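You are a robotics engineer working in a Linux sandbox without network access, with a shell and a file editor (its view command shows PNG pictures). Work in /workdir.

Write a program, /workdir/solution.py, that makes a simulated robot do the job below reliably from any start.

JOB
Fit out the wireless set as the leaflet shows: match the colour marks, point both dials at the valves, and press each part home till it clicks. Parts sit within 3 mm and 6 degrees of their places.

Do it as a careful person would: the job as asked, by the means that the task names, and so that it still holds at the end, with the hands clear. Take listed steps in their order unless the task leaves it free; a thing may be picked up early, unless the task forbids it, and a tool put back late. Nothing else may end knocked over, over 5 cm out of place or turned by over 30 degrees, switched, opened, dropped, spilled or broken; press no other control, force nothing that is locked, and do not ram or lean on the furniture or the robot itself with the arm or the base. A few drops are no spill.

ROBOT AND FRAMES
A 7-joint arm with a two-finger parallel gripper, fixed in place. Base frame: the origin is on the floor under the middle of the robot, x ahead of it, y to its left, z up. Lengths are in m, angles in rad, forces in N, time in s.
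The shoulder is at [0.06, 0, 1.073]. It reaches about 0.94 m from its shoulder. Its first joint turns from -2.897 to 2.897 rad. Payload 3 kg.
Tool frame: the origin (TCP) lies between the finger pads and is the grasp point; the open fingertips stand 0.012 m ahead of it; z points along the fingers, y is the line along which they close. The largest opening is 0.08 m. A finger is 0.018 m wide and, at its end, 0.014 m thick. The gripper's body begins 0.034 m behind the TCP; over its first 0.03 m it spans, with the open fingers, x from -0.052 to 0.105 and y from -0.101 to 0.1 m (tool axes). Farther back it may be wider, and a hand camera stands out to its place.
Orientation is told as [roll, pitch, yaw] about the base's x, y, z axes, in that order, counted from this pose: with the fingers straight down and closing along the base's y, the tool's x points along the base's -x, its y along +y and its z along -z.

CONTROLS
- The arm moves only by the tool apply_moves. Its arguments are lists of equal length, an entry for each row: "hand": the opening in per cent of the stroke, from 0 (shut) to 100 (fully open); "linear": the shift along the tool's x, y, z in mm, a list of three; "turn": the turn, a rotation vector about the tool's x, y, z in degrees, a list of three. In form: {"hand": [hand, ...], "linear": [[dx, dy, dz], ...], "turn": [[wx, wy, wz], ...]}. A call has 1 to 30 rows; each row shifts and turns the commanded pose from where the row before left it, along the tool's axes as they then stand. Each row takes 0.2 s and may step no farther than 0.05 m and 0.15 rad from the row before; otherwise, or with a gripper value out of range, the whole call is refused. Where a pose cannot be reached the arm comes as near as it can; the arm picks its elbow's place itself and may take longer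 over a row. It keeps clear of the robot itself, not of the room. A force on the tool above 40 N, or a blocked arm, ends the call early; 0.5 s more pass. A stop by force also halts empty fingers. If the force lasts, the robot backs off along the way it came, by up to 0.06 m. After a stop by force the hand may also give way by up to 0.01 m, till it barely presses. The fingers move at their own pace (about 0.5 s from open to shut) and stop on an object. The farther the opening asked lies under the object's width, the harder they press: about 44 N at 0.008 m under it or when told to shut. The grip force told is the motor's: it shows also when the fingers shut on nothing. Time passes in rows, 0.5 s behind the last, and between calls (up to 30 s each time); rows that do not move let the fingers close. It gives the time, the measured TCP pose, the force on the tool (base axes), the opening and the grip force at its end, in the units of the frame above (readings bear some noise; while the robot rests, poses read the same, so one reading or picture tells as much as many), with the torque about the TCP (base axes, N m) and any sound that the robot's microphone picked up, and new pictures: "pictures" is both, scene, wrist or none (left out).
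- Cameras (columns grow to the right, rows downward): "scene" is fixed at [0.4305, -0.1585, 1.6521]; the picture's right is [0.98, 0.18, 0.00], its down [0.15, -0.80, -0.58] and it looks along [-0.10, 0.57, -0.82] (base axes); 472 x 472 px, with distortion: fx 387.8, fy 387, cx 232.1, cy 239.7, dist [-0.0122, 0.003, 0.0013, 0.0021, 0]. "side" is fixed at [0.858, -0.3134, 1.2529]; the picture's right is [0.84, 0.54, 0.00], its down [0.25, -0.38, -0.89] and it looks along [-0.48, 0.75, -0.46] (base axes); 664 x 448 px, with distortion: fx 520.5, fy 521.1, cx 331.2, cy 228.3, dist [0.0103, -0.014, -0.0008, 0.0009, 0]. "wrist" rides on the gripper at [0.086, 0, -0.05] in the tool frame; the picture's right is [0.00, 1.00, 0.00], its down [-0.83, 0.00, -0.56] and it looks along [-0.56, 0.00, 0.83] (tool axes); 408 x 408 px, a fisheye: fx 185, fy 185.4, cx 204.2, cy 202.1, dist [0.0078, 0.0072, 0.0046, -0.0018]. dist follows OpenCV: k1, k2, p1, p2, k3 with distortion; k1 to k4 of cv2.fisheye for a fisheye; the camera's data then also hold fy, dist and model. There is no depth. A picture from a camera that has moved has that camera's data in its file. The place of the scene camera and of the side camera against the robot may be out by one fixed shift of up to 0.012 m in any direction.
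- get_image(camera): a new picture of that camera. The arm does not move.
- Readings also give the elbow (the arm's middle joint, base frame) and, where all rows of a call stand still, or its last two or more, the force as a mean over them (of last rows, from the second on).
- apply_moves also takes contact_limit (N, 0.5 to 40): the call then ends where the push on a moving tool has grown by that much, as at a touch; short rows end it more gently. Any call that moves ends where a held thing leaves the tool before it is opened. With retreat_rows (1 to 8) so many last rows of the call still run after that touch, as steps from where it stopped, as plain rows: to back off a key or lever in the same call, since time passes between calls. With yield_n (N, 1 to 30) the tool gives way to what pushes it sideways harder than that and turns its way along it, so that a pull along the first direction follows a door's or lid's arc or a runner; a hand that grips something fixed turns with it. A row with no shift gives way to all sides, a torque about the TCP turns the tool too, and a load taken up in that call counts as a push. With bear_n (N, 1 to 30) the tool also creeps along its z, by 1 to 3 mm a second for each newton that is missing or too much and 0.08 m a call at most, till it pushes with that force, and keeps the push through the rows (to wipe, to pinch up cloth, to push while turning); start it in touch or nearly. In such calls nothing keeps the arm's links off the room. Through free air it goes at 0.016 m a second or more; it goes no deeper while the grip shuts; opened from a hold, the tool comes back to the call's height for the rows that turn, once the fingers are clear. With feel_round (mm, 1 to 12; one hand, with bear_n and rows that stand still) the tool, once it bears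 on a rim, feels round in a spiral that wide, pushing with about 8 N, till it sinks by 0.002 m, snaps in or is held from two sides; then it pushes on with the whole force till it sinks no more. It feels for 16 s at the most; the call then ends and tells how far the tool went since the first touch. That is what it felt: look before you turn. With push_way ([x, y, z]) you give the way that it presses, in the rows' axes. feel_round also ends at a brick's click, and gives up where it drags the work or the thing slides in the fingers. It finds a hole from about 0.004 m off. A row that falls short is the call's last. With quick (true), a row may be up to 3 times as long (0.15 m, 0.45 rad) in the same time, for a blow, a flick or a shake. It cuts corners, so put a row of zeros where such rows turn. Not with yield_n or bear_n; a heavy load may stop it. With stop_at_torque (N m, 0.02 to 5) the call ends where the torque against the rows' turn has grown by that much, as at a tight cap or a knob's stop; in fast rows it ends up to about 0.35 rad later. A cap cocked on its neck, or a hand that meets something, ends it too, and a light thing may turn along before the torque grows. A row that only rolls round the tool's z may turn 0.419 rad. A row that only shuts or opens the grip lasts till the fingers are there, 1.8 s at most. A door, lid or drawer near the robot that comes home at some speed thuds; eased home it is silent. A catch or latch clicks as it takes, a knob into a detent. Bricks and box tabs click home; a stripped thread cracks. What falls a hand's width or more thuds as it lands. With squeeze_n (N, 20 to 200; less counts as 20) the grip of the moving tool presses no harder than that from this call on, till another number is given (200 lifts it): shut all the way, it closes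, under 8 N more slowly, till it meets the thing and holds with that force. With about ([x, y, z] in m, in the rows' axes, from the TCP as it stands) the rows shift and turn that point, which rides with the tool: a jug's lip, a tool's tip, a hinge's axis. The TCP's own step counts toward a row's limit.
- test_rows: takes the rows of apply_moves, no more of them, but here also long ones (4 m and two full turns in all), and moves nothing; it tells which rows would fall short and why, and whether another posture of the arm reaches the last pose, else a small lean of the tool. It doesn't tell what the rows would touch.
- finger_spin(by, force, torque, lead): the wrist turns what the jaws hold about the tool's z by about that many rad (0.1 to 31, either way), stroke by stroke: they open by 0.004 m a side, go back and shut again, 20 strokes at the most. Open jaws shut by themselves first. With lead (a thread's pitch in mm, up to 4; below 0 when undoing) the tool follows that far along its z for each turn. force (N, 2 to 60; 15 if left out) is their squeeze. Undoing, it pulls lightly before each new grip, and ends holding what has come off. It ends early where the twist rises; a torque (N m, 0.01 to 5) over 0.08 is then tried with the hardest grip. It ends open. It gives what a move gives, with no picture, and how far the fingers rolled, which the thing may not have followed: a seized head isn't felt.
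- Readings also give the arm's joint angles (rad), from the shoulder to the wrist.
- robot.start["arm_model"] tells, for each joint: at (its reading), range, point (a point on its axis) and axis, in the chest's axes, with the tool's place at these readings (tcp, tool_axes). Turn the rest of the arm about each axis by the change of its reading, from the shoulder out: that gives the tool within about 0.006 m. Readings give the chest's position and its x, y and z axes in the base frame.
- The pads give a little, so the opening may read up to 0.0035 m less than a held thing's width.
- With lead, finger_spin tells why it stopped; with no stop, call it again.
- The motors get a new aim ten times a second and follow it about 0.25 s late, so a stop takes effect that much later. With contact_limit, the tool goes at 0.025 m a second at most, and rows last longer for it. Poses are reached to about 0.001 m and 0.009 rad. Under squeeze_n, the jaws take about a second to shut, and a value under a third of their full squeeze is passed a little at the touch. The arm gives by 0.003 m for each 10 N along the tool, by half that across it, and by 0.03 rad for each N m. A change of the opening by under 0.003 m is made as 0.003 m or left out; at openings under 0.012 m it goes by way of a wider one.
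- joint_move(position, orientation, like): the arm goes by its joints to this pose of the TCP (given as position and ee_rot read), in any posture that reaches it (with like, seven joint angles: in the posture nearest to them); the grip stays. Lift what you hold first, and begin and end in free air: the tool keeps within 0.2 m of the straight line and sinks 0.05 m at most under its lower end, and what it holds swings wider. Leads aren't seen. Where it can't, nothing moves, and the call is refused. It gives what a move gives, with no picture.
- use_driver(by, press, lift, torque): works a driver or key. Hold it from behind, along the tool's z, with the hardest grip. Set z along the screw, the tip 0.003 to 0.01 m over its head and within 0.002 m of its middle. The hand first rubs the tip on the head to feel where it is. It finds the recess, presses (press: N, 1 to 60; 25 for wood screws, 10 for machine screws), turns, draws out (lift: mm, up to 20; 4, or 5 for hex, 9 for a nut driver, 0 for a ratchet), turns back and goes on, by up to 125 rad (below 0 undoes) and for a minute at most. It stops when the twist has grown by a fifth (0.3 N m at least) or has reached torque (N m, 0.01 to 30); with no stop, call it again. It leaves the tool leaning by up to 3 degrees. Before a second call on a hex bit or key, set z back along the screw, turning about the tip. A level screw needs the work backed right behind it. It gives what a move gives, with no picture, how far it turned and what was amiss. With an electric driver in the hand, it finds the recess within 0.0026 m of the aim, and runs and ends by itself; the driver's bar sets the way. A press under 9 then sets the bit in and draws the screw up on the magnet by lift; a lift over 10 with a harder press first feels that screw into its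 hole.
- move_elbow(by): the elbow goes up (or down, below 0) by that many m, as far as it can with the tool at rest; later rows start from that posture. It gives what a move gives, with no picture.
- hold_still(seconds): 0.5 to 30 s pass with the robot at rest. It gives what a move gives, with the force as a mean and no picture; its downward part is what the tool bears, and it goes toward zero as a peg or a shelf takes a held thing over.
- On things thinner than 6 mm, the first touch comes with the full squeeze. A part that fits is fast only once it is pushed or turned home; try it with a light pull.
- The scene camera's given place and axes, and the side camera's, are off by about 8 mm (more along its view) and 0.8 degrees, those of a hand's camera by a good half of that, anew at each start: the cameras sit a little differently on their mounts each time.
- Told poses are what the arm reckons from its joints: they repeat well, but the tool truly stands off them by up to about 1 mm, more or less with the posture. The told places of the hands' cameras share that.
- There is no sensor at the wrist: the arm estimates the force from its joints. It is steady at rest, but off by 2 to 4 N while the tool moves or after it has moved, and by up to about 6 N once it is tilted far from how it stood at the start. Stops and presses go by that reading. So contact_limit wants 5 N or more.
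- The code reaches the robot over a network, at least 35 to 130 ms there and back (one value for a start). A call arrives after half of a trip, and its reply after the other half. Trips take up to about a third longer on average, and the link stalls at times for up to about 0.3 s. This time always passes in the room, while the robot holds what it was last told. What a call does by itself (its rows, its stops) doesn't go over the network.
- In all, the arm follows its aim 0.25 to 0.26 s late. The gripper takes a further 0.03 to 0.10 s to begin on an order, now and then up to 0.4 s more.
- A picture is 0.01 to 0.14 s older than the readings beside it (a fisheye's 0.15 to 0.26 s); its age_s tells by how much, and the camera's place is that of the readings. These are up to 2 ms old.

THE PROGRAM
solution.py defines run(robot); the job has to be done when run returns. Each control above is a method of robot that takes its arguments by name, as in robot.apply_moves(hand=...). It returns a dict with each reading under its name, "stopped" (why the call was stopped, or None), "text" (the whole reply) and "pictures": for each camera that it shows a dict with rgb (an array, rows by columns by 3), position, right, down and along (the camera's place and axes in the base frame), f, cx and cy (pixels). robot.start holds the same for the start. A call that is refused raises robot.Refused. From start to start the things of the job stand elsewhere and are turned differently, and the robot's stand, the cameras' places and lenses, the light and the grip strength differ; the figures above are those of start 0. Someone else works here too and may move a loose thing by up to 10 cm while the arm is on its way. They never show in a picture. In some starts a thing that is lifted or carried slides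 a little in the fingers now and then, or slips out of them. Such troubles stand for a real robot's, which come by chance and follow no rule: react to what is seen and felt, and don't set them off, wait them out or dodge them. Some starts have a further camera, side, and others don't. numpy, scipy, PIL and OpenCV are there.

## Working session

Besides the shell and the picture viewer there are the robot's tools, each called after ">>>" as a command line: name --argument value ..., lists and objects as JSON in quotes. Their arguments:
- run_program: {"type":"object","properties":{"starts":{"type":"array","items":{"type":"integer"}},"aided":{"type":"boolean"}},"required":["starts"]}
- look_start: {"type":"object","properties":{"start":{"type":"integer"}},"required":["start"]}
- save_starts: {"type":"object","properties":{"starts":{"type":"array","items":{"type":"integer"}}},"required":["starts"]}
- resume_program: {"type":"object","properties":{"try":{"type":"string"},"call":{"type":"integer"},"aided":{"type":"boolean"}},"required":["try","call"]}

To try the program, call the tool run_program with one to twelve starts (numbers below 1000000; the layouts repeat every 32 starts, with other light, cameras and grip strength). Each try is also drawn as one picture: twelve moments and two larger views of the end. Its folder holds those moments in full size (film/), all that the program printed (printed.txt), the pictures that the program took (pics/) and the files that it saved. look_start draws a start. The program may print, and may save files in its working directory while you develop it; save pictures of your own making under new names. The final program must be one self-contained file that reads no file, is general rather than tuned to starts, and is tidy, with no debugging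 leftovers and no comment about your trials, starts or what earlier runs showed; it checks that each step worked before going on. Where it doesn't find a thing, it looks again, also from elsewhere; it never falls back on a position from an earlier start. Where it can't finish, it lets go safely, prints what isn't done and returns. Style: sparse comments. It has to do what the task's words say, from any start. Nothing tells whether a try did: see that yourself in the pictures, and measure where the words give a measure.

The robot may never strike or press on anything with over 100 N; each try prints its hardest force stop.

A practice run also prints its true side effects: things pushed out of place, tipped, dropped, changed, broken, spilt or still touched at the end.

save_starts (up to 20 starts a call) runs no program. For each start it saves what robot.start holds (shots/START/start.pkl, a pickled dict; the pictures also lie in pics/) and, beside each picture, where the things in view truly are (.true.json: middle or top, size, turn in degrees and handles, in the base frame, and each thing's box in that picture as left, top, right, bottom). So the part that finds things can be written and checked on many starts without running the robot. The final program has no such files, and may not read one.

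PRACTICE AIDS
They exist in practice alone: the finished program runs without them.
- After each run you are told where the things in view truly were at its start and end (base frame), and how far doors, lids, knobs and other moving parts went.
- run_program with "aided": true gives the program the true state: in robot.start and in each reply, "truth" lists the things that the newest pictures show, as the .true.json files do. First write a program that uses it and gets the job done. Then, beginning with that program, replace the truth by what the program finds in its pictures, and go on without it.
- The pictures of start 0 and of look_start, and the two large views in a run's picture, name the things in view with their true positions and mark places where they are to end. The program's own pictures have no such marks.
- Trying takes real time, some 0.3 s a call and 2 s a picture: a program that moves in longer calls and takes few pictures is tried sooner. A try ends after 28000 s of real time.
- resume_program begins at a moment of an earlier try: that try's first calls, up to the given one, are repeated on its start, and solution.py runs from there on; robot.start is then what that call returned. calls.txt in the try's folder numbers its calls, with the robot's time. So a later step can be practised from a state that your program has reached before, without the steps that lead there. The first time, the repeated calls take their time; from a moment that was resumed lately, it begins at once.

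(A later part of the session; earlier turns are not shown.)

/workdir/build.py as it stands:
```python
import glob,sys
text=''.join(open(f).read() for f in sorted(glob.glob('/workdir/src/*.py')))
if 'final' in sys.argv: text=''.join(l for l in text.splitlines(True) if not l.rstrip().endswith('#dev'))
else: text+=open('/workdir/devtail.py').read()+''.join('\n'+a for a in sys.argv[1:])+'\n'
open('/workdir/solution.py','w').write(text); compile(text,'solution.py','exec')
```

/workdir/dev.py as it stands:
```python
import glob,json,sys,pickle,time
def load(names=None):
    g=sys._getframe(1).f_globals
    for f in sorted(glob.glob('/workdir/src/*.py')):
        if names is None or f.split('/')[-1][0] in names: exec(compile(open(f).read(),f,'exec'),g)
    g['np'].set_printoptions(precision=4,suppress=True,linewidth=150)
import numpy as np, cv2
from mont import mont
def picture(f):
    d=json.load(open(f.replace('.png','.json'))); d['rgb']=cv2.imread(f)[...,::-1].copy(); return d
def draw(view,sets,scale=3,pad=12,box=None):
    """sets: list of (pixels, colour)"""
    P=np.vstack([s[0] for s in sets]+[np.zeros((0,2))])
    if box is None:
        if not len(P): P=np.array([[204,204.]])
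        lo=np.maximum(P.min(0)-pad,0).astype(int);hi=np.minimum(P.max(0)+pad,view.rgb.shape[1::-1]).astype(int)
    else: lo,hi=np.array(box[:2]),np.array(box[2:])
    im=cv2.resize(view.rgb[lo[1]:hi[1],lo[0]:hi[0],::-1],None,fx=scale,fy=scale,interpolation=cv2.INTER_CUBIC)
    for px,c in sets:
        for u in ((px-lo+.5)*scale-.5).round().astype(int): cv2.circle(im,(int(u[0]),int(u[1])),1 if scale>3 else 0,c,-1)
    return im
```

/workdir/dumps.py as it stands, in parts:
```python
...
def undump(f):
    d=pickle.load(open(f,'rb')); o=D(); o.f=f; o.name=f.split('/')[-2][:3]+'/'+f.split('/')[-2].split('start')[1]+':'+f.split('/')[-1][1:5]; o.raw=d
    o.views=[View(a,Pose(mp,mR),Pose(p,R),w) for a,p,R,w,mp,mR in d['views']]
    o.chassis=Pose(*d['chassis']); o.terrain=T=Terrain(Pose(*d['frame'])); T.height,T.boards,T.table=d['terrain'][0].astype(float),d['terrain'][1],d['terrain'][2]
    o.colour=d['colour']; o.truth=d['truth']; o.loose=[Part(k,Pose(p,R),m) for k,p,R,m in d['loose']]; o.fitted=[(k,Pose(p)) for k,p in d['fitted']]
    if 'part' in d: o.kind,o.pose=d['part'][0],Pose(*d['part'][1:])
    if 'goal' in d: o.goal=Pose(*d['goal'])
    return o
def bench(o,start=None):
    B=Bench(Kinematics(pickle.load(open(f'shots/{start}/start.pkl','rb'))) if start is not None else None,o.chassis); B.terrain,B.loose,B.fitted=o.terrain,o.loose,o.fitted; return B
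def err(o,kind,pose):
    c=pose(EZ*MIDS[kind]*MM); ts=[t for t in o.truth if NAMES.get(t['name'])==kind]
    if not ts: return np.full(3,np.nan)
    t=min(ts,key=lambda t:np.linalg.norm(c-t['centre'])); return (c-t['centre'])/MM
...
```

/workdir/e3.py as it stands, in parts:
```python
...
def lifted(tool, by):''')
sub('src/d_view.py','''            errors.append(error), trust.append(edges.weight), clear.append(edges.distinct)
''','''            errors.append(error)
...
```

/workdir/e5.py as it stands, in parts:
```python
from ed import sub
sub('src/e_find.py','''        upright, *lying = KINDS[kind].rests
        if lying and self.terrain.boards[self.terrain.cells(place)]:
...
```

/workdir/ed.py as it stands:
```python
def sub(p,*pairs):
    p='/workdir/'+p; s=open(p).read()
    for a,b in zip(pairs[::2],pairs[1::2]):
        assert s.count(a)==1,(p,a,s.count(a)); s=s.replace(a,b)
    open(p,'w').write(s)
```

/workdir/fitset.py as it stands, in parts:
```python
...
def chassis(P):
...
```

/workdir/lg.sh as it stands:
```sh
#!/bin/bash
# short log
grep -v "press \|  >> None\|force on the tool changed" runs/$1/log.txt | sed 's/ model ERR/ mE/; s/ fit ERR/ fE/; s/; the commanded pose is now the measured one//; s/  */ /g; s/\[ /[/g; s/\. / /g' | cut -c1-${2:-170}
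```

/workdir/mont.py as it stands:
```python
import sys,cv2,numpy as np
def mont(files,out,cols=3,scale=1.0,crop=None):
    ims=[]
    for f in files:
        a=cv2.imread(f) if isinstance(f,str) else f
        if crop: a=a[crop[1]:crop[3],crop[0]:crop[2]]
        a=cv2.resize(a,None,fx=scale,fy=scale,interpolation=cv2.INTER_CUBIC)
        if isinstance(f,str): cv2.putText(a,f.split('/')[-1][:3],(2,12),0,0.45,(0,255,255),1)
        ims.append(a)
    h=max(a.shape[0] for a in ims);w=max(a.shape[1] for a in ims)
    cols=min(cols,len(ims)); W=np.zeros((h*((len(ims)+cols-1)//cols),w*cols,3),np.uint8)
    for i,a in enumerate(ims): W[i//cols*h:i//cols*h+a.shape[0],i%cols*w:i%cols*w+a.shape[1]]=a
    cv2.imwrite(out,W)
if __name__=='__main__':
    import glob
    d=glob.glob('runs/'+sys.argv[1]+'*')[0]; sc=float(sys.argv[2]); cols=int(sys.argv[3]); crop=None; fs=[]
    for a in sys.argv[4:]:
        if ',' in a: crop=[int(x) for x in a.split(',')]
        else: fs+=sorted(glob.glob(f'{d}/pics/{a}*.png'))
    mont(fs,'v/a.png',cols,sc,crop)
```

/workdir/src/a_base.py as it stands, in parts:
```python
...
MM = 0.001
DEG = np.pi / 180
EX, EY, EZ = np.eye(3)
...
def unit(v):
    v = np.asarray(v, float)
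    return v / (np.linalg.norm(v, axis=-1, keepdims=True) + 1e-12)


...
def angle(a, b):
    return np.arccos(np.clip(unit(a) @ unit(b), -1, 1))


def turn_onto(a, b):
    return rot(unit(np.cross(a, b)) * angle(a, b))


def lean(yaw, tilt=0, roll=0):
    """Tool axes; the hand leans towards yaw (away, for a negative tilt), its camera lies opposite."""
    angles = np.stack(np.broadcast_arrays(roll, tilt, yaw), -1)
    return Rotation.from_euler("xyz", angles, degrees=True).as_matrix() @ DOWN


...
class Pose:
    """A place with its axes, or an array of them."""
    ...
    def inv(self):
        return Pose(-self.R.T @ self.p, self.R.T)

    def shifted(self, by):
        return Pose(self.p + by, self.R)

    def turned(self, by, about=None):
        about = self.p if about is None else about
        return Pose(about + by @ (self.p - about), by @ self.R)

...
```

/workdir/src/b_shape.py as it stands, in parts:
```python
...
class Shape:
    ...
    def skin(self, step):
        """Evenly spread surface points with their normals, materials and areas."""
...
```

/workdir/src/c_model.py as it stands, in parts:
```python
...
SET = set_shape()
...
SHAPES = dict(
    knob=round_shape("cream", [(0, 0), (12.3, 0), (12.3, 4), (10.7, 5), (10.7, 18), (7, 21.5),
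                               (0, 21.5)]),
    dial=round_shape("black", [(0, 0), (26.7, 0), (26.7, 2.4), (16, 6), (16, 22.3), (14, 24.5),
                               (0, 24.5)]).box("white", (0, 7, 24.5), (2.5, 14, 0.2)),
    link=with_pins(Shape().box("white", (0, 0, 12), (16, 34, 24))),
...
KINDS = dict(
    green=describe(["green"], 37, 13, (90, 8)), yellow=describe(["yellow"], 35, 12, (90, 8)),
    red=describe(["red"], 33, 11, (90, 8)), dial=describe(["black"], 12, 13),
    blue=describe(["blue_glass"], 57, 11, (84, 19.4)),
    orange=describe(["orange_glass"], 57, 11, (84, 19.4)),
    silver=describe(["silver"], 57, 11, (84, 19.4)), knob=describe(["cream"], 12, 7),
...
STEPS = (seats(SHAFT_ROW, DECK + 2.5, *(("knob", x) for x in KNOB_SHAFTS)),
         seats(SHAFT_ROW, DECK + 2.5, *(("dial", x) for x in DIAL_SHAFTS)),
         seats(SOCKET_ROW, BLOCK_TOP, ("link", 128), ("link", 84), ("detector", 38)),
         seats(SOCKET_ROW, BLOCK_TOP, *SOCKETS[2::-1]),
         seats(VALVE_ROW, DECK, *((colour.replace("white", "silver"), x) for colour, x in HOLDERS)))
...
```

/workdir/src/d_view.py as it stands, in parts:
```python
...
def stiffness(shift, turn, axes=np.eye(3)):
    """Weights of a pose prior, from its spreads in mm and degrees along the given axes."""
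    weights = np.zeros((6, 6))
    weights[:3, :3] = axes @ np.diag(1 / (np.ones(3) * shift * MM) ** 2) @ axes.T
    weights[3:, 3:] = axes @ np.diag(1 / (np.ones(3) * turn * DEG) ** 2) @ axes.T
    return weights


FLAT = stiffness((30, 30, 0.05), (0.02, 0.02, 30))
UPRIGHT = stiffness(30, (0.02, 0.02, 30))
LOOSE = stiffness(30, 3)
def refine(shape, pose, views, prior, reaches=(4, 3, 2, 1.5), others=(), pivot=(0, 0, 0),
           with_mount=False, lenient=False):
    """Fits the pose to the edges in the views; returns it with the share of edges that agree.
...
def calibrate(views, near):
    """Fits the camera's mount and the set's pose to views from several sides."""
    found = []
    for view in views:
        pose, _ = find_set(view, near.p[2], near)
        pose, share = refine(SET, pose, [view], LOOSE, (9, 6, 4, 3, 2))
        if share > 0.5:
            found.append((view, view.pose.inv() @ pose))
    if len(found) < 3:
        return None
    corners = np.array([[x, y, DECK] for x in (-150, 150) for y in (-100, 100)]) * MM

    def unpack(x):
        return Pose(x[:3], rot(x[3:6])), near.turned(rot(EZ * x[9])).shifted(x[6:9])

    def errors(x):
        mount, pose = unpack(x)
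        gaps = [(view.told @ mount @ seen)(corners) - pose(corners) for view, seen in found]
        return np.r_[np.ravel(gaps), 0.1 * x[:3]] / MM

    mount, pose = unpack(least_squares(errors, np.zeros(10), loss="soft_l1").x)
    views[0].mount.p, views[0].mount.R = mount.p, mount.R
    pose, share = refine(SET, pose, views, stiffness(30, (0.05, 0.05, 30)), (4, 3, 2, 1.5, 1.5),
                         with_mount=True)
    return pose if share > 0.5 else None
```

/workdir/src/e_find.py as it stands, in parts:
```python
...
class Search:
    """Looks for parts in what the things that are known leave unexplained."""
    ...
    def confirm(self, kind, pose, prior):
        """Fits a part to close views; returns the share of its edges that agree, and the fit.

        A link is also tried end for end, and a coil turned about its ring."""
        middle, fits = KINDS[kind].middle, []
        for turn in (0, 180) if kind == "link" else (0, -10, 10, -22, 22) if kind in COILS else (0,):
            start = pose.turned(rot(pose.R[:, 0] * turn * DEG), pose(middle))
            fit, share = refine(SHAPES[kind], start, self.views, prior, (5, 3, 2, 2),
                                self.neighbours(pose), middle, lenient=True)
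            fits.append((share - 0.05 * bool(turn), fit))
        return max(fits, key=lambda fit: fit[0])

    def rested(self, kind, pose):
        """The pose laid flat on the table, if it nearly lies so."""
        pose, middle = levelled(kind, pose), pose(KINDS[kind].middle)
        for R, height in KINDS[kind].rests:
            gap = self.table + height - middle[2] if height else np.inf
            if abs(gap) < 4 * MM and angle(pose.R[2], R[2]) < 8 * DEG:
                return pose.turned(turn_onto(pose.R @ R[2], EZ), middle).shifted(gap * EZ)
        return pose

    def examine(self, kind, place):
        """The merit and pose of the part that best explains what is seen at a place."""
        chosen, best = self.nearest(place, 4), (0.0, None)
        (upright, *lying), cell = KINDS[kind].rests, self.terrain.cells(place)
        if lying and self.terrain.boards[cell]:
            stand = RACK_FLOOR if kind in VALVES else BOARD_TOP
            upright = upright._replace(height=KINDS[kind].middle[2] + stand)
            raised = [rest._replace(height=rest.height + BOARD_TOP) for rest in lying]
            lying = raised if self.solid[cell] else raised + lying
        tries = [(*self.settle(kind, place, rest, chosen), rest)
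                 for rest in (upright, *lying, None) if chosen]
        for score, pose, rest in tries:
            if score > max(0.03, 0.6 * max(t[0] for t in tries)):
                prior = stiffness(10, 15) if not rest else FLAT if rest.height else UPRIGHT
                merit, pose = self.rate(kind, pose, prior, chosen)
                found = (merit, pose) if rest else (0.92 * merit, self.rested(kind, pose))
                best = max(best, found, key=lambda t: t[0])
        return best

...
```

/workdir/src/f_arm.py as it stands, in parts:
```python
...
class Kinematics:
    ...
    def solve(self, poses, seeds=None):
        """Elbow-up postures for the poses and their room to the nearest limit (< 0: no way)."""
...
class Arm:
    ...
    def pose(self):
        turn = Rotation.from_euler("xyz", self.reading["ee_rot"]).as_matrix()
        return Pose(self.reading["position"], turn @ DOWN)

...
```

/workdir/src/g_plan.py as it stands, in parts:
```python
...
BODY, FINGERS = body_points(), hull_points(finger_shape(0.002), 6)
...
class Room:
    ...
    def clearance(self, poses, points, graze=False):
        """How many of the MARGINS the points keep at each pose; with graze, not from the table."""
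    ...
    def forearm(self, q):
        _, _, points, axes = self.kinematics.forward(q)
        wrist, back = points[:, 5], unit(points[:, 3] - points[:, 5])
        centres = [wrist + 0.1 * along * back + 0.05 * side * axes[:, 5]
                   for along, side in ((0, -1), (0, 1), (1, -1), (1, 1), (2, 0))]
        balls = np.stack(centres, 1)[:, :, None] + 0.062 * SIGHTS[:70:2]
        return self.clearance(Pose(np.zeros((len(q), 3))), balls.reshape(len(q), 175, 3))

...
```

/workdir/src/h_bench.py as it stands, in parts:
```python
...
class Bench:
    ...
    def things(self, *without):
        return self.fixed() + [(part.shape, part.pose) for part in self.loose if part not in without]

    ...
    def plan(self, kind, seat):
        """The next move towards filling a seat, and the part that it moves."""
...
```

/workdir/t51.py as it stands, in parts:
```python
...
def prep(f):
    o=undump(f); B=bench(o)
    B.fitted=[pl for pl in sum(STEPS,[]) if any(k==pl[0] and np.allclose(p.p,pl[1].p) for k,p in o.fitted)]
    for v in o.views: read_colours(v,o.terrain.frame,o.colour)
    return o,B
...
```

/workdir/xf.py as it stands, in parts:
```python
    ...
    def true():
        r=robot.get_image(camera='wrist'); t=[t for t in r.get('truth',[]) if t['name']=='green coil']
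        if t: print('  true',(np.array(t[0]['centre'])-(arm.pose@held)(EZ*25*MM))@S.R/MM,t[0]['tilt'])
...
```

```bash
cd /workdir && ./lg.sh 026_start54 200 | grep -v "travel" | tail -60; ls runs/026_start54
```

```text
 432 1666 relocate 0.82 [0.2 -0.1 0 ] [0 -0 0.]
 432 1709 survey 10 gre(110,-168)76 yel(222,-13)71 red(395,108)74 blu(-231,-102)57 ora(-362,-107)60 sil(-330,-4)75 sil(-326,-178)59 sil(-260,-175)56
 438 1756 inspect red 0.74 0.91 moved [-0.5 1.1 0.2] 0.41 ERR [-0.3 -1.6 0.7] tilt 90/90
 438 1787 PLAN none red -122.0
 438 1787 TROUBLE no way to get at one
 472 1849 relocate 0.83 [0.2 -0.4 0 ] [0 -0 0.]
 472 1873 survey 10 gre(110,-168)75 yel(222,-13)71 red(394,107)73 blu(-231,-102)57 ora(-362,-107)60 sil(-330,-4)76 sil(-326,-177)62 sil(-260,-175)60
 478 1914 inspect red 0.73 0.9 moved [-0 1.1 0.3] 0.33 ERR [-0.3 -1.6 0.8] tilt 90/90
 478 1921 PLAN none red -122.0
 478 1921 TROUBLE no way to get at one
 512 1977 relocate 0.82 [0 -0.4 0 ] [0 -0 0.]
 512 2011 survey 10 gre(110,-168)77 yel(222,-13)71 red(394,108)72 blu(-231,-102)57 ora(-362,-107)59 sil(-330,-4)74 sil(-326,-177)61 sil(-260,-175)58
 512 2015 PLAN drag yellow [222 -13 8.] -> [227 10.] c9.0 (az20 ln0 cam-0) (az20 ln0 cam-0)
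 518 2053 inspect yellow 0.6 0.73 moved [-0.5 0.9 0.1] 0.42 ERR [-0 -0.6 0.6] tilt 90/90
 518 2057 PLAN drag yellow [221 -13 8.] -> [227 10.] c8.9 (az-150 ln10 cam+10) (az-150 ln10 cam+10)
 522 2067 recheck yellow 0.79 0.79 moved [-0.6 -0.2 0.1] 0.44 ERR [-0.7 -0.8 0.7] tilt 90/90
 525 2073 drag -3.19 [-2.9 -0.6 2.2]
 526 2076 dragged [0.2 0.5 -0.3] [-5.5 -2 8.2]
 535 2089 inspect yellow 0.58 0.73 moved [0.3 -0.4 0 ] 0.27 ERR [0.3 -1 0.7] tilt 90/90
 535 2091 PLAN stage yellow [227 10 8.] -> [-83 -244.] c8.3 (az20 ln0 cam-0) (az134 ln0 cam-0)
 539 2100 recheck yellow 0.83 0.83 moved [-0.3 0.3 0.1] 0.31 ERR [0 -0.8 0.9] tilt 90/90
 542 2105 gripped 43.8 45.71 [-0.3 -0 0.2] [-3.3 -2.5 1.1]
 547 2131 put [0.2 -0.1 0.4] [-3.9 -0.7 -0.9]
 549 2134 PLAN fit yellow [-83 -244 8.] -> [-68 5.] c1.7 (az60 ln35 cam-35) (az0 ln55 cam+55)
 557 2145 inspect yellow 0.72 0.8 moved [0.6 -0.5 0.5] 1.48 ERR [-0.3 -0.9 0.7] tilt 90/90
 557 2146 PLAN fit yellow [-83 -244 8.] -> [-68 5.] c1.0 (az59 ln35 cam-35) (az0 ln55 cam+55)
 561 2155 recheck yellow 0.91 0.91 moved [-0.4 -0.1 0.3] 0.07 ERR [-0.7 -1 1 ] tilt 90/90
 566 2163 gripped 45.1 46.0 [0.6 0.1 0.2] [-3.3 -0.7 0.2]
 569 2167 refused [0.9 0.5 0.1 1.9 0.4 1.3 -2.6] [0.8 1 -0 1 1 1.3 1.1] it found no way there; nothing moved
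 572 2178 align yellow 0.64 d [0.4 0.1 0.4] [0 0 -0.] set 0.86 [-0.4 -0 -0.1] mE [1 -1.1 -1.3] tilt 0/1 fE [0.7 -0.6 -1.2] tilt 0/1
 579 2190 try -0.55 [-0.5 -2.3 12.4]
 584 2202 PLAN stage green [110 -168 8.] -> [-97 -250.] c6.4 (az99 ln10 cam+10) (az75 ln10 cam+10)
 589 2212 recheck green 0.89 0.89 moved [-0.1 0.7 0 ] 0.2 ERR [-0.4 -0.1 0.5] tilt 90/90
 594 2218 gripped 60.9 61.79 [0.3 -0.2 0.8] [-2.3 -0.8 0.4]
 599 2229 put [-0.4 -0.4 0.3] [-3.3 -0.5 0.3]
 601 2233 PLAN fit green [-97 -250 8.] -> [-14 5.] c2.1 (az165 ln52 cam+52) (az-0 ln38 cam-38)
 608 2243 inspect green 0.76 0.92 moved [-0.5 -0.4 0.4] 0.07 ERR [0.1 -0.2 0.7] tilt 90/90
 608 2244 PLAN fit green [-97 -250 8.] -> [-14 5.] c2.1 (az165 ln52 cam+52) (az-0 ln38 cam-38)
 612 2251 recheck green 0.91 0.91 moved [-0.4 0.1 0.1] 0.74 ERR [-0.2 0 0.8] tilt 90/90
 616 2257 gripped 49.1 50.0 [0.1 0 0.3] [-3.4 -1.5 0.6]
 621 2271 align green 0.79 d [-0.4 0.3 -0.4] [-0 -0 0.2] set 0.66 [-0.9 0.7 -0.2] mE [0.7 -1.1 0.3] tilt 0/0 fE [0.5 -1.2 0.9] tilt 0/0
 623 2276 try 12.59 [-3.2 -4.3 9.7]
 624 2289 >> stopped in row 1: it sank and bears again, or is held from two sides [] [-1.7 0 0.1] w 49.1
 624 2289 felt [1.7 -0.6 1.7] [-1.7 0 0.1]
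 637 2322 inspect red 0.72 0.92 moved [-0.2 1.3 0.2] 0.52 ERR [-0.3 -1.5 0.7] tilt 90/90
 637 2335 PLAN none red -122.0
 637 2335 TROUBLE no way to get at one
 671 2394 relocate 0.79 [0.1 -0.2 0 ] [0 -0 0.1]
 671 2426 survey 10 red(394,108)73 blu(-231,-102)56 ora(-362,-107)59 sil(-330,-4)76 sil(-326,-177)60 sil(-260,-175)59
 677 2484 inspect red 0.73 0.9 moved [-0.5 1.1 0.2] 0.34 ERR [-0.5 -1.5 0.7] tilt 90/90
 677 2495 PLAN none red -122.0
 677 2495 TROUBLE no way to get at one
 711 2578 relocate 0.81 [-0 -0.5 0 ] [0 0 0.1]
 711 2601 survey 10 red(394,108)72 blu(-230,-102)56 ora(-362,-107)60 sil(-330,-4)74 sil(-326,-177)58 sil(-260,-175)58
 717 2636 inspect red 0.73 0.91 moved [-0.4 1.2 0.2] 0.58 ERR [-0.4 -1.4 0.7] tilt 90/90
 717 2647 PLAN none red -122.0
 717 2647 TROUBLE no way to get at one
 727 2678 review kno 0.95 [-0.2 -0.3 0.1] kno 0.97 [-0.3 -0.1 0.2] kno 0.95 [-0.3 0 0.2] dia 0.83 [-0.2 -0 -0.3] ptr -3 dia 0.87 [-0.2 -0.1 0.1] ptr 3 det 0.79 [0.4 0.4 -0 ] lin 0.96 [0.4 -0.1 -0.9] l
 727 2678 DONE 10 troubles 7
 727 2678 ABORT
calls.txt
d0048_survey.pkl
d0052_recheck.pkl
d0060_align.pkl
d0076_recheck.pkl
d0086_align.pkl
d0101_recheck.pkl
d0118_recheck.pkl
d0126_align.pkl
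d0140_recheck.pkl
d0148_align.pkl
d0162_recheck.pkl
d0172_align.pkl
d0186_recheck.pkl
d0202_recheck.pkl
d0211_align.pkl
d0225_recheck.pkl
d0233_align.pkl
d0251_inspect.pkl
d0255_recheck.pkl
d0268_inspect.pkl
d0273_recheck.pkl
d0287_recheck.pkl
d0295_align.pkl
d0312_inspect.pkl
d0318_inspect.pkl
d0318_noplan.pkl
d0352_survey.pkl
d0358_inspect.pkl
d0358_noplan.pkl
d0392_survey.pkl
d0398_inspect.pkl
d0398_noplan.pkl
d0432_survey.pkl
d0438_inspect.pkl
d0438_noplan.pkl
d0472_survey.pkl
d0478_inspect.pkl
d0478_noplan.pkl
d0512_survey.pkl
d0518_inspect.pkl
d0522_recheck.pkl
d0535_inspect.pkl
d0539_recheck.pkl
d0557_inspect.pkl
d0561_recheck.pkl
d0572_align.pkl
d0589_recheck.pkl
d0608_inspect.pkl
d0612_recheck.pkl
d0621_align.pkl
d0637_inspect.pkl
d0637_noplan.pkl
d0671_survey.pkl
d0677_inspect.pkl
d0677_noplan.pkl
d0711_survey.pkl
d0717_inspect.pkl
d0717_noplan.pkl
d0727_review.pkl
film
film.png
log.txt
m0052_recheck.png
m0060_align.png
m0076_recheck.png
m0086_align.png
m0101_recheck.png
m0118_recheck.png
m0126_align.png
m0140_recheck.png
m0148_align.png
m0162_recheck.png
m0172_align.png
m0186_recheck.png
m0202_recheck.png
m0211_align.png
m0225_recheck.png
m0233_align.png
m0251_inspect.png
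m0255_recheck.png
m0268_inspect.png
m0273_recheck.png
m0287_recheck.png
m0295_align.png
m0312_inspect.png
m0318_inspect.png
m0358_inspect.png
m0398_inspect.png
m0438_inspect.png
m0478_inspect.png
m0518_inspect.png
m0522_recheck.png
m0535_inspect.png
m0539_recheck.png
m0557_inspect.png
m0561_recheck.png
m0572_align.png
m0589_recheck.png
m0608_inspect.png
m0612_recheck.png
m0621_align.png
m0637_inspect.png
m0677_inspect.png
m0717_inspect.png
pics
printed.txt
solution.py
```

>>> save_starts --starts '[53,54,47,52]'

```text
shots/53: start.pkl, pics/000_scene.true.json, pics/000_wrist.true.json, pics/000_side.true.json
shots/54: start.pkl, pics/000_scene.true.json, pics/000_wrist.true.json, pics/000_side.true.json
shots/47: start.pkl, pics/000_scene.true.json, pics/000_wrist.true.json, pics/000_side.true.json
shots/52: start.pkl, pics/000_scene.true.json, pics/000_wrist.true.json, pics/000_side.true.json
```

View /workdir/runs/026_start54/film.png

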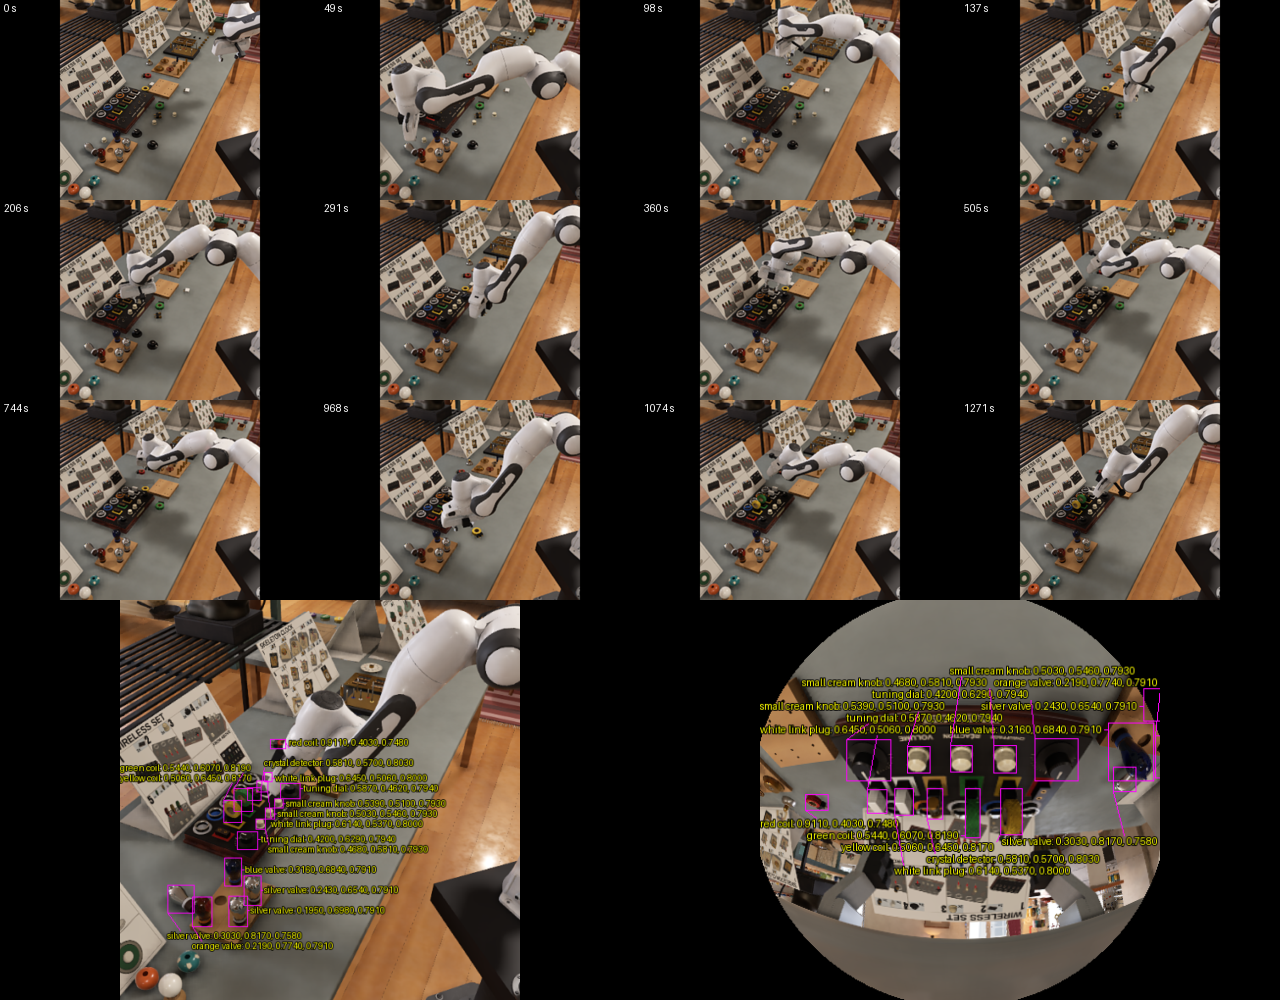

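```bash
cd /workdir && ./lg.sh 026_start54 260 | grep -n "survey\|red" | head -12; cat > t56.py <<'E'
from dumps import *
np.set_printoptions(precision=2,suppress=True,linewidth=170)
o=undump('runs/026_start54/d0637_inspect.pkl'); B=bench(o,54); K=B.kinematics
part=[p for p in B.loose if p.kind=='red'][0]; print(part.middle,K.shoulder,np.linalg.norm(part.middle-K.shoulder))
room=B.room(part); kind='red'; pose=part.pose
points = pose(SHAPES[kind].skin(3)[0])
top = points[points[:, 2] > points[:, 2].max() - 1.5 * MM]
nearest = top[np.linalg.norm(top - room.kinematics.shoulder, axis=1).argmin()]
print(nearest,np.linalg.norm(nearest-K.shoulder))
out=unit((nearest-K.shoulder)*[1,1,0]); y0=np.arctan2(-out[1],-out[0])/DEG
for tilt in (30,40,48,55,62,70):
  for yaw in (y0,):
    for sg in (1,-1):
        R=lean(yaw+(sg<0)*180,sg*tilt); t=Pose(nearest-(0.012*R[:,2]-0.009*sg*R[:,0]),R)
        q,r=K.solve(t[None]); q2,r2=K.solve(t.shifted(.04*EZ)[None])
        print(tilt,sg,q[0],r,r2,room.clearance(t[None],BODY),room.forearm(q))
print(K.low,K.high)
E
python3 t56.py; python3 - <<'E'
import json
for t in json.load(open('/workdir/shots/54/pics/000_scene.true.json')):
    if isinstance(t,dict) and 'red' in t.get('name',''): print(t)
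E
```

```text
2: 48 434 survey 10 gre(110,-168)76 yel(222,-13)69 red(370,46)76 dia(-135,-156)98 dia(-170,-265)95 blu(-230,-102)56 ora(-362,-107)60 sil(-330,-4)77 sil(-326,-178)61 sil(-260,-175)59 kno(81,-274)92 kno(-250,-35)90 kno(-27,-202)87 lin(326,-257)76 lin(288,-27)65 de
62: 304 1138 PLAN drag red [370 46 7.] -> [324 8.] c8.0 (az-135 ln40 cam+40) (az-135 ln40 cam+40)
63: 312 1161 inspect red 0.76 0.91 moved [60.3 27.8 0 ] 2.14 ERR [-0.3 -1.4 0.5] tilt 90/90
64: 318 1185 inspect red 0.74 0.91 moved [-0.2 -0.1 0.2] 0.21 ERR [-0.5 -1.5 0.7] tilt 90/90
65: 318 1203 PLAN none red -122.0
68: 352 1321 survey 10 gre(110,-168)76 yel(222,-13)72 red(394,108)73 blu(-231,-102)58 ora(-362,-107)59 sil(-330,-4)75 sil(-326,-178)59 sil(-260,-175)55
69: 358 1368 inspect red 0.73 0.89 moved [-0.3 1 0.3] 0.38 ERR [-0.3 -1.6 0.8] tilt 90/90
70: 358 1382 PLAN none red -122.0
73: 392 1527 survey 10 gre(110,-168)76 yel(222,-13)71 red(394,108)71 blu(-231,-102)56 ora(-362,-107)59 sil(-329,-4)74 sil(-326,-178)61 sil(-260,-175)59
74: 398 1579 inspect red 0.74 0.91 moved [-0.4 1 0.2] 0.16 ERR [-0.3 -1.6 0.7] tilt 90/90
75: 398 1601 PLAN none red -122.0
78: 432 1709 survey 10 gre(110,-168)76 yel(222,-13)71 red(395,108)74 blu(-231,-102)57 ora(-362,-107)60 sil(-330,-4)75 sil(-326,-178)59 sil(-260,-175)56
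[0.91 0.39 0.75] [ 0.06 -0.    1.07] 0.9864760568252987
[0.89 0.38 0.76] 0.9652678156786457
30 1 [ 0.43  1.38 -0.    0.95  0.    0.53 -3.14] [-1.] [-1.] [0] [6]
30 -1 [ 0.43  1.38 -0.    0.95  0.    0.53 -0.  ] [-1.] [-1.] [0] [6]
40 1 [ 0.43  1.54  0.    0.55  0.    0.36 -3.14] [-1.] [-1.] [0] [6]
40 -1 [ 0.43  1.54  0.    0.55  0.    0.36 -0.  ] [-1.] [-1.] [0] [6]
48 1 [ 0.43  1.69  0.    0.55  0.    0.26 -3.14] [-1.] [-1.] [0] [0]
48 -1 [ 0.43  1.75  0.    0.55  0.    0.3  -0.  ] [-1.] [-1.] [0] [0]
55 1 [ 0.43  1.6   0.    0.6  -0.   -0.01 -3.14] [-1.] [-1.] [0] [0]
55 -1 [ 0.43  1.55  0.    0.69 -0.   -0.06 -0.  ] [-1.] [-1.] [0] [0]
62 1 [ 0.43  1.88  0.    0.55 -0.    0.03 -3.14] [-1.] [-1.] [0] [0]
62 -1 [ 0.43  1.88  0.    0.55 -0.    0.03  0.  ] [-1.] [-1.] [0] [0]
70 1 [ 0.43  1.58 -0.    0.8   0.   -0.46 -3.14] [-1.] [-1.] [0] [0]
70 -1 [ 0.43  1.58 -0.    0.8  -0.   -0.46  0.  ] [-1.] [-1.] [0] [0]
[-2.86 -1.73 -2.86  0.1  -2.86 -0.58 -3.65] [2.86 1.73 2.86 3.04 2.86 3.12 2.08]
```

```bash
cd /workdir && python3 - <<'E'
from ed import sub
sub('src/e_find.py',
"""            fits.append((share - 0.05 * bool(turn), fit))
""","""            fits.append((share - 0.05 * bool(turn), self.rested(kind, fit, 1.6)))
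""",
'''    def rested(self, kind, pose):
        """The pose laid flat on the table, if it nearly lies so."""''',
'''    def rested(self, kind, pose, leeway):
        """The pose laid flat on the table, if it lies so within about leeway mm."""''',
"if abs(gap) < 4 * MM and angle(pose.R[2], R[2]) < 8 * DEG:","if abs(gap) < leeway * MM and angle(pose.R[2], R[2]) < 2 * leeway * DEG:",
"self.rested(kind, pose))\n","self.rested(kind, pose, 4))\n")
E
cat > t57.py <<'E'
from t51 import *
import glob
for f in ('runs/026_start53/d0309_inspect.pkl','runs/026_start53/d0667_inspect.pkl','runs/026_start53/d0346_inspect.pkl'):
    o,B=prep(f); B.kinematics=bench(o,53).kinematics
    part=min([p for p in B.loose if p.kind==o.kind],key=lambda p:np.linalg.norm(p.pose.p-o.pose.p))
    S=Search(o.views,o.terrain,B.things(part)); m,p=S.examine(o.kind,part.middle)
    sh,p=S.confirm(o.kind,p,stiffness((2,2,.15),(.3,.3,3))); part.pose=p
    print(f,o.kind,m,sh,err(o,o.kind,p),o.chassis.inv()(part.middle)*1000)
    seat=[s for k,s in sum(STEPS,[]) if k==o.kind][0]; mv,_=B.plan(o.kind,seat); print(mv.cost,mv.seated)
E
python3 t57.py; ./lg.sh 026_start52 200 | grep -n -B8 -A8 "above 40\|force stop\|stopped in row.*N" | head -60
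```

```text
runs/026_start53/d0309_inspect.pkl green 0.6304113563863436 0.9107438016528926 [-0.5  0.7 -0.9] [-362.9 -326.7    7. ]
3.7756940905542153 False
runs/026_start53/d0667_inspect.pkl yellow 0.6643165861324285 0.8083333333333333 [-0.5  0.4 -0.9] [-176.9 -195.9    7.5]
5.547947093498641 False
runs/026_start53/d0346_inspect.pkl green 0.6215216172550639 0.9133986928104575 [-0.3  0.3 -0.9] [-352.  -324.5    7.1]
3.77473411536819 False
116- 569 1782 try 5.63 [-1.5 4.6 9.6]
117- 574 1793 PLAN fit orange [-358 61 20.] -> [62 71.] c0.3 (az-14 ln49 cam+49) (az-45 ln35 cam-35)
118- 584 1818 inspect orange 0.68 0.81 moved [-0.6 0.3 0.1] 1.96 ERR [0.8 -2 1 ] tilt 84/84
119- 584 1818 PLAN fit orange [-359 61 20.] -> [62 71.] c0.3 (az-16 ln49 cam+49) (az-45 ln35 cam-35)
120- 589 1833 recheck orange 0.81 0.81 moved [0.2 0.6 0 ] 0.09 ERR [1 -1.4 1.1] tilt 84/84
121- 593 1841 gripped 38.4 40.0 [-0.2 0 -0.4] [-0.1 5.5 0.1]
122- 598 1862 align orange 0.84 d [-1.2 -0.2 -0.8] [0.2 -0.5 -0.2] set 0.61 [-1.5 0.7 0 ] mE [0.5 -0.4 1.3] tilt 0/1 fE [0.6 -0.3 2.6] tilt 1/1
123- 605 1885 try 5.5 [-1.2 0.6 9.8]
124: 607 1891 >> stopped in row 2: the force on the tool passed its limit at 40 N (the readings are from after the stop) ['heard: snap'] [-1.1 3 1.1] w 38.4
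125- 610 1904 PLAN stage silver [-335 -231 20.] -> [438 -336.] c4.2 (az111 ln10 cam-10) (az30 ln10 cam-10)
126- 615 1919 recheck silver 0.68 0.68 moved [-0.6 -0.2 0.1] 0.52 ERR [0.7 -0.8 1 ] tilt 84/84
127- 618 1924 gripped 27.4 29.43 [0.1 0.2 -0.3] [0.9 0.3 -0.7]
128- 624 1943 put [0.1 0.3 0.7] [0.4 1.4 0.9]
129- 626 1947 PLAN fit silver [438 -336 19.] -> [124 71.] c0.2 (az30 ln49 cam+49) (az-30 ln35 cam-35)
130- 631 1958 recheck silver 0.28 0.28 moved [0.2 0.1 -0 ] 0.37 ERR [-7.2 -4.6 0.5] tilt 84/84
131- 639 1975 inspect silver 0.83 0.89 moved [8.6 4.8 0.4] 3.72 ERR [0.4 -0.5 0.9] tilt 84/84
132- 639 1975 PLAN fit silver [433 -327 20.] -> [124 71.] c0.2 (az34 ln49 cam+49) (az-30 ln35 cam-35)
```

```bash
cd /workdir && cat dev.py | head -20; cat >> t57.py <<'E'
    print(S.table,o.terrain.frame.p,o.chassis.p*1000,p.R*100,[ (r.R[2],r.height) for r in KINDS[o.kind].rests])
E
python3 t57.py
```

```text
import glob,json,sys,pickle,time
def load(names=None):
    g=sys._getframe(1).f_globals
    for f in sorted(glob.glob('/workdir/src/*.py')):
        if names is None or f.split('/')[-1][0] in names: exec(compile(open(f).read(),f,'exec'),g)
    g['np'].set_printoptions(precision=4,suppress=True,linewidth=150)
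import numpy as np, cv2
from mont import mont
def picture(f):
    d=json.load(open(f.replace('.png','.json'))); d['rgb']=cv2.imread(f)[...,::-1].copy(); return d
def draw(view,sets,scale=3,pad=12,box=None):
    """sets: list of (pixels, colour)"""
    P=np.vstack([s[0] for s in sets]+[np.zeros((0,2))])
    if box is None:
        if not len(P): P=np.array([[204,204.]])
        lo=np.maximum(P.min(0)-pad,0).astype(int);hi=np.minimum(P.max(0)+pad,view.rgb.shape[1::-1]).astype(int)
    else: lo,hi=np.array(box[:2]),np.array(box[2:])
    im=cv2.resize(view.rgb[lo[1]:hi[1],lo[0]:hi[0],::-1],None,fx=scale,fy=scale,interpolation=cv2.INTER_CUBIC)
    for px,c in sets:
        for u in ((px-lo+.5)*scale-.5).round().astype(int): cv2.circle(im,(int(u[0]),int(u[1])),1 if scale>3 else 0,c,-1)
runs/026_start53/d0309_inspect.pkl green 0.6304113563863436 0.9107438016528926 [-0.5  0.7 -0.9] [-362.9 -326.7    7. ]
3.7756940905542153 False
0.7391209375579358 [0.7 0.1 0.7] [708.8  80.6 739.1] [[  -0.   -71.    70.4]
 [   0.    70.4   71. ]
 [-100.     0.    -0. ]] [(array([0., 0., 1.]), None), (array([1., 0., 0.]), 0.008), (array([-1.,  0.,  0.]), 0.008)]
runs/026_start53/d0667_inspect.pkl yellow 0.6643165861324285 0.8083333333333333 [-0.5  0.4 -0.9] [-176.9 -195.9    7.5]
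5.547947093498641 False
0.7391209375579358 [0.7 0.1 0.7] [708.8  80.6 739.1] [[  -0.    87.    49.2]
 [   0.    49.2  -87. ]
 [-100.    -0.    -0. ]] [(array([0., 0., 1.]), None), (array([1., 0., 0.]), 0.008), (array([-1.,  0.,  0.]), 0.008)]
runs/026_start53/d0346_inspect.pkl green 0.6215216172550639 0.9133986928104575 [-0.3  0.3 -0.9] [-352.  -324.5    7.1]
3.77473411536819 False
0.7391209375579358 [0.7 0.1 0.7] [708.8  80.6 739.1] [[  -0.    49.6   86.8]
 [   0.    86.8  -49.6]
 [-100.     0.    -0. ]] [(array([0., 0., 1.]), None), (array([1., 0., 0.]), 0.008), (array([-1.,  0.,  0.]), 0.008)]
```

```bash
cd /workdir && python3 - <<'E'
from ed import sub
sub('src/d_view.py',"    return pose if share > 0.5 else None","    return pose.turned(turn_onto(pose.R[:, 2], EZ)) if share > 0.5 else None")
E
cat > t58.py <<'E'
from dumps import *
import glob
np.set_printoptions(precision=2,suppress=True,linewidth=170)
for d in sorted(glob.glob('runs/02[56]_start*')):
    f=sorted(glob.glob(d+'/d*_survey.pkl'))[0]; r=pickle.load(open(f,'rb')); p,R=r['frame']; print(d,p[2]*1000,R[2,:2]/DEG)
E
python3 t58.py; sed -i 's/    part=min/    o.terrain.frame=o.terrain.frame.turned(turn_onto(o.terrain.frame.R[:,2],EZ))\n    part=min/' t57.py; python3 t57.py | grep -v "^ \|^0.739"
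```

```text
runs/025_start32 739.8767525437861 [-0.02  0.03]
runs/025_start33 741.3598758247125 [0.02 0.13]
runs/025_start34 739.694342410412 [-0.   -0.03]
runs/025_start35 740.7890743740535 [0.04 0.08]
runs/025_start36 739.9290843475211 [0.02 0.07]
runs/025_start37 739.4628184148357 [ 0.03 -0.01]
runs/025_start38 740.6350582636917 [-0.01  0.08]
runs/025_start39 740.4863250984824 [-0.05  0.06]
runs/025_start40 740.6822789303202 [-0.09  0.04]
runs/025_start41 740.3585013562375 [-0.04  0.01]
runs/025_start42 740.2206161299492 [-0.03  0.02]
runs/025_start43 740.472755738111 [0.   0.07]
runs/026_start44 740.5356527815327 [-0.    0.08]
runs/026_start45 740.3701896948614 [-0.06  0.08]
runs/026_start46 740.2601478408433 [ 0.01 -0.01]
runs/026_start47 741.1463080964444 [0.03 0.05]
runs/026_start48 740.1474118562238 [0.02 0.05]
runs/026_start49 740.5365987480603 [-0.05  0.07]
runs/026_start50 740.817866206964 [0.   0.11]
runs/026_start51 741.1410109036407 [-0.02  0.08]
runs/026_start52 740.8294229844348 [0.04 0.1 ]
runs/026_start53 739.1209375579358 [-0.16  0.  ]
runs/026_start54 740.5091765294977 [0.08 0.03]
runs/026_start55 739.5825021793079 [ 0.02 -0.04]
runs/026_start53/d0309_inspect.pkl green 0.6304113563863436 0.9107438016528926 [-0.5  0.7 -0.9] [-362.9 -326.7    7. ]
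0.4632136072317363 True
runs/026_start53/d0667_inspect.pkl yellow 0.6643165861324285 0.8083333333333333 [-0.5  0.4 -0.9] [-176.9 -195.9    7.5]
1.8238700863553727 True
runs/026_start53/d0346_inspect.pkl green 0.6215216172550639 0.9133986928104575 [-0.3  0.3 -0.9] [-352.  -324.5    7.1]
0.34631061671004826 True
```

```bash
cd /workdir && python3 - <<'E'
from ed import sub
sub('src/d_view.py',"    return pose.turned(turn_onto(pose.R[:, 2], EZ)) if share > 0.5 else None","    return pose if share > 0.5 else None",
"""    pose, share = refine(SET, pose, views, stiffness(30, (0.05, 0.05, 30)), (4, 3, 2, 1.5, 1.5),
                         with_mount=True)""","""    pose, share = refine(SET, pose, views, UPRIGHT, (4, 3, 2, 1.5, 1.5), with_mount=True)""",
"UPRIGHT = stiffness(30, (0.02, 0.02, 30))","UPRIGHT = stiffness(30, (0.005, 0.005, 30))",
"FLAT = stiffness((30, 30, 0.05), (0.02, 0.02, 30))","FLAT = stiffness((30, 30, 0.05), (0.005, 0.005, 30))")
E
grep -n "UPRIGHT\|FLAT" src/*.py; python3 build.py
```

```text
src/d_view.py:136:FLAT = stiffness((30, 30, 0.05), (0.005, 0.005, 30))
src/d_view.py:137:UPRIGHT = stiffness(30, (0.005, 0.005, 30))
src/d_view.py:244:    pose, share = refine(SET, pose, views, UPRIGHT, (4, 3, 2, 1.5, 1.5), with_mount=True)
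src/e_find.py:369:                prior = stiffness(10, 15) if not rest else FLAT if rest.height else UPRIGHT
src/i_job.py:123:        pose, share = refine(SET, chassis, [view], FLAT, others=others)
src/i_job.py:126:            pose, share = refine(SET, pose, [view], FLAT, (12, 8, 5, 3, 2, 1.5))
```

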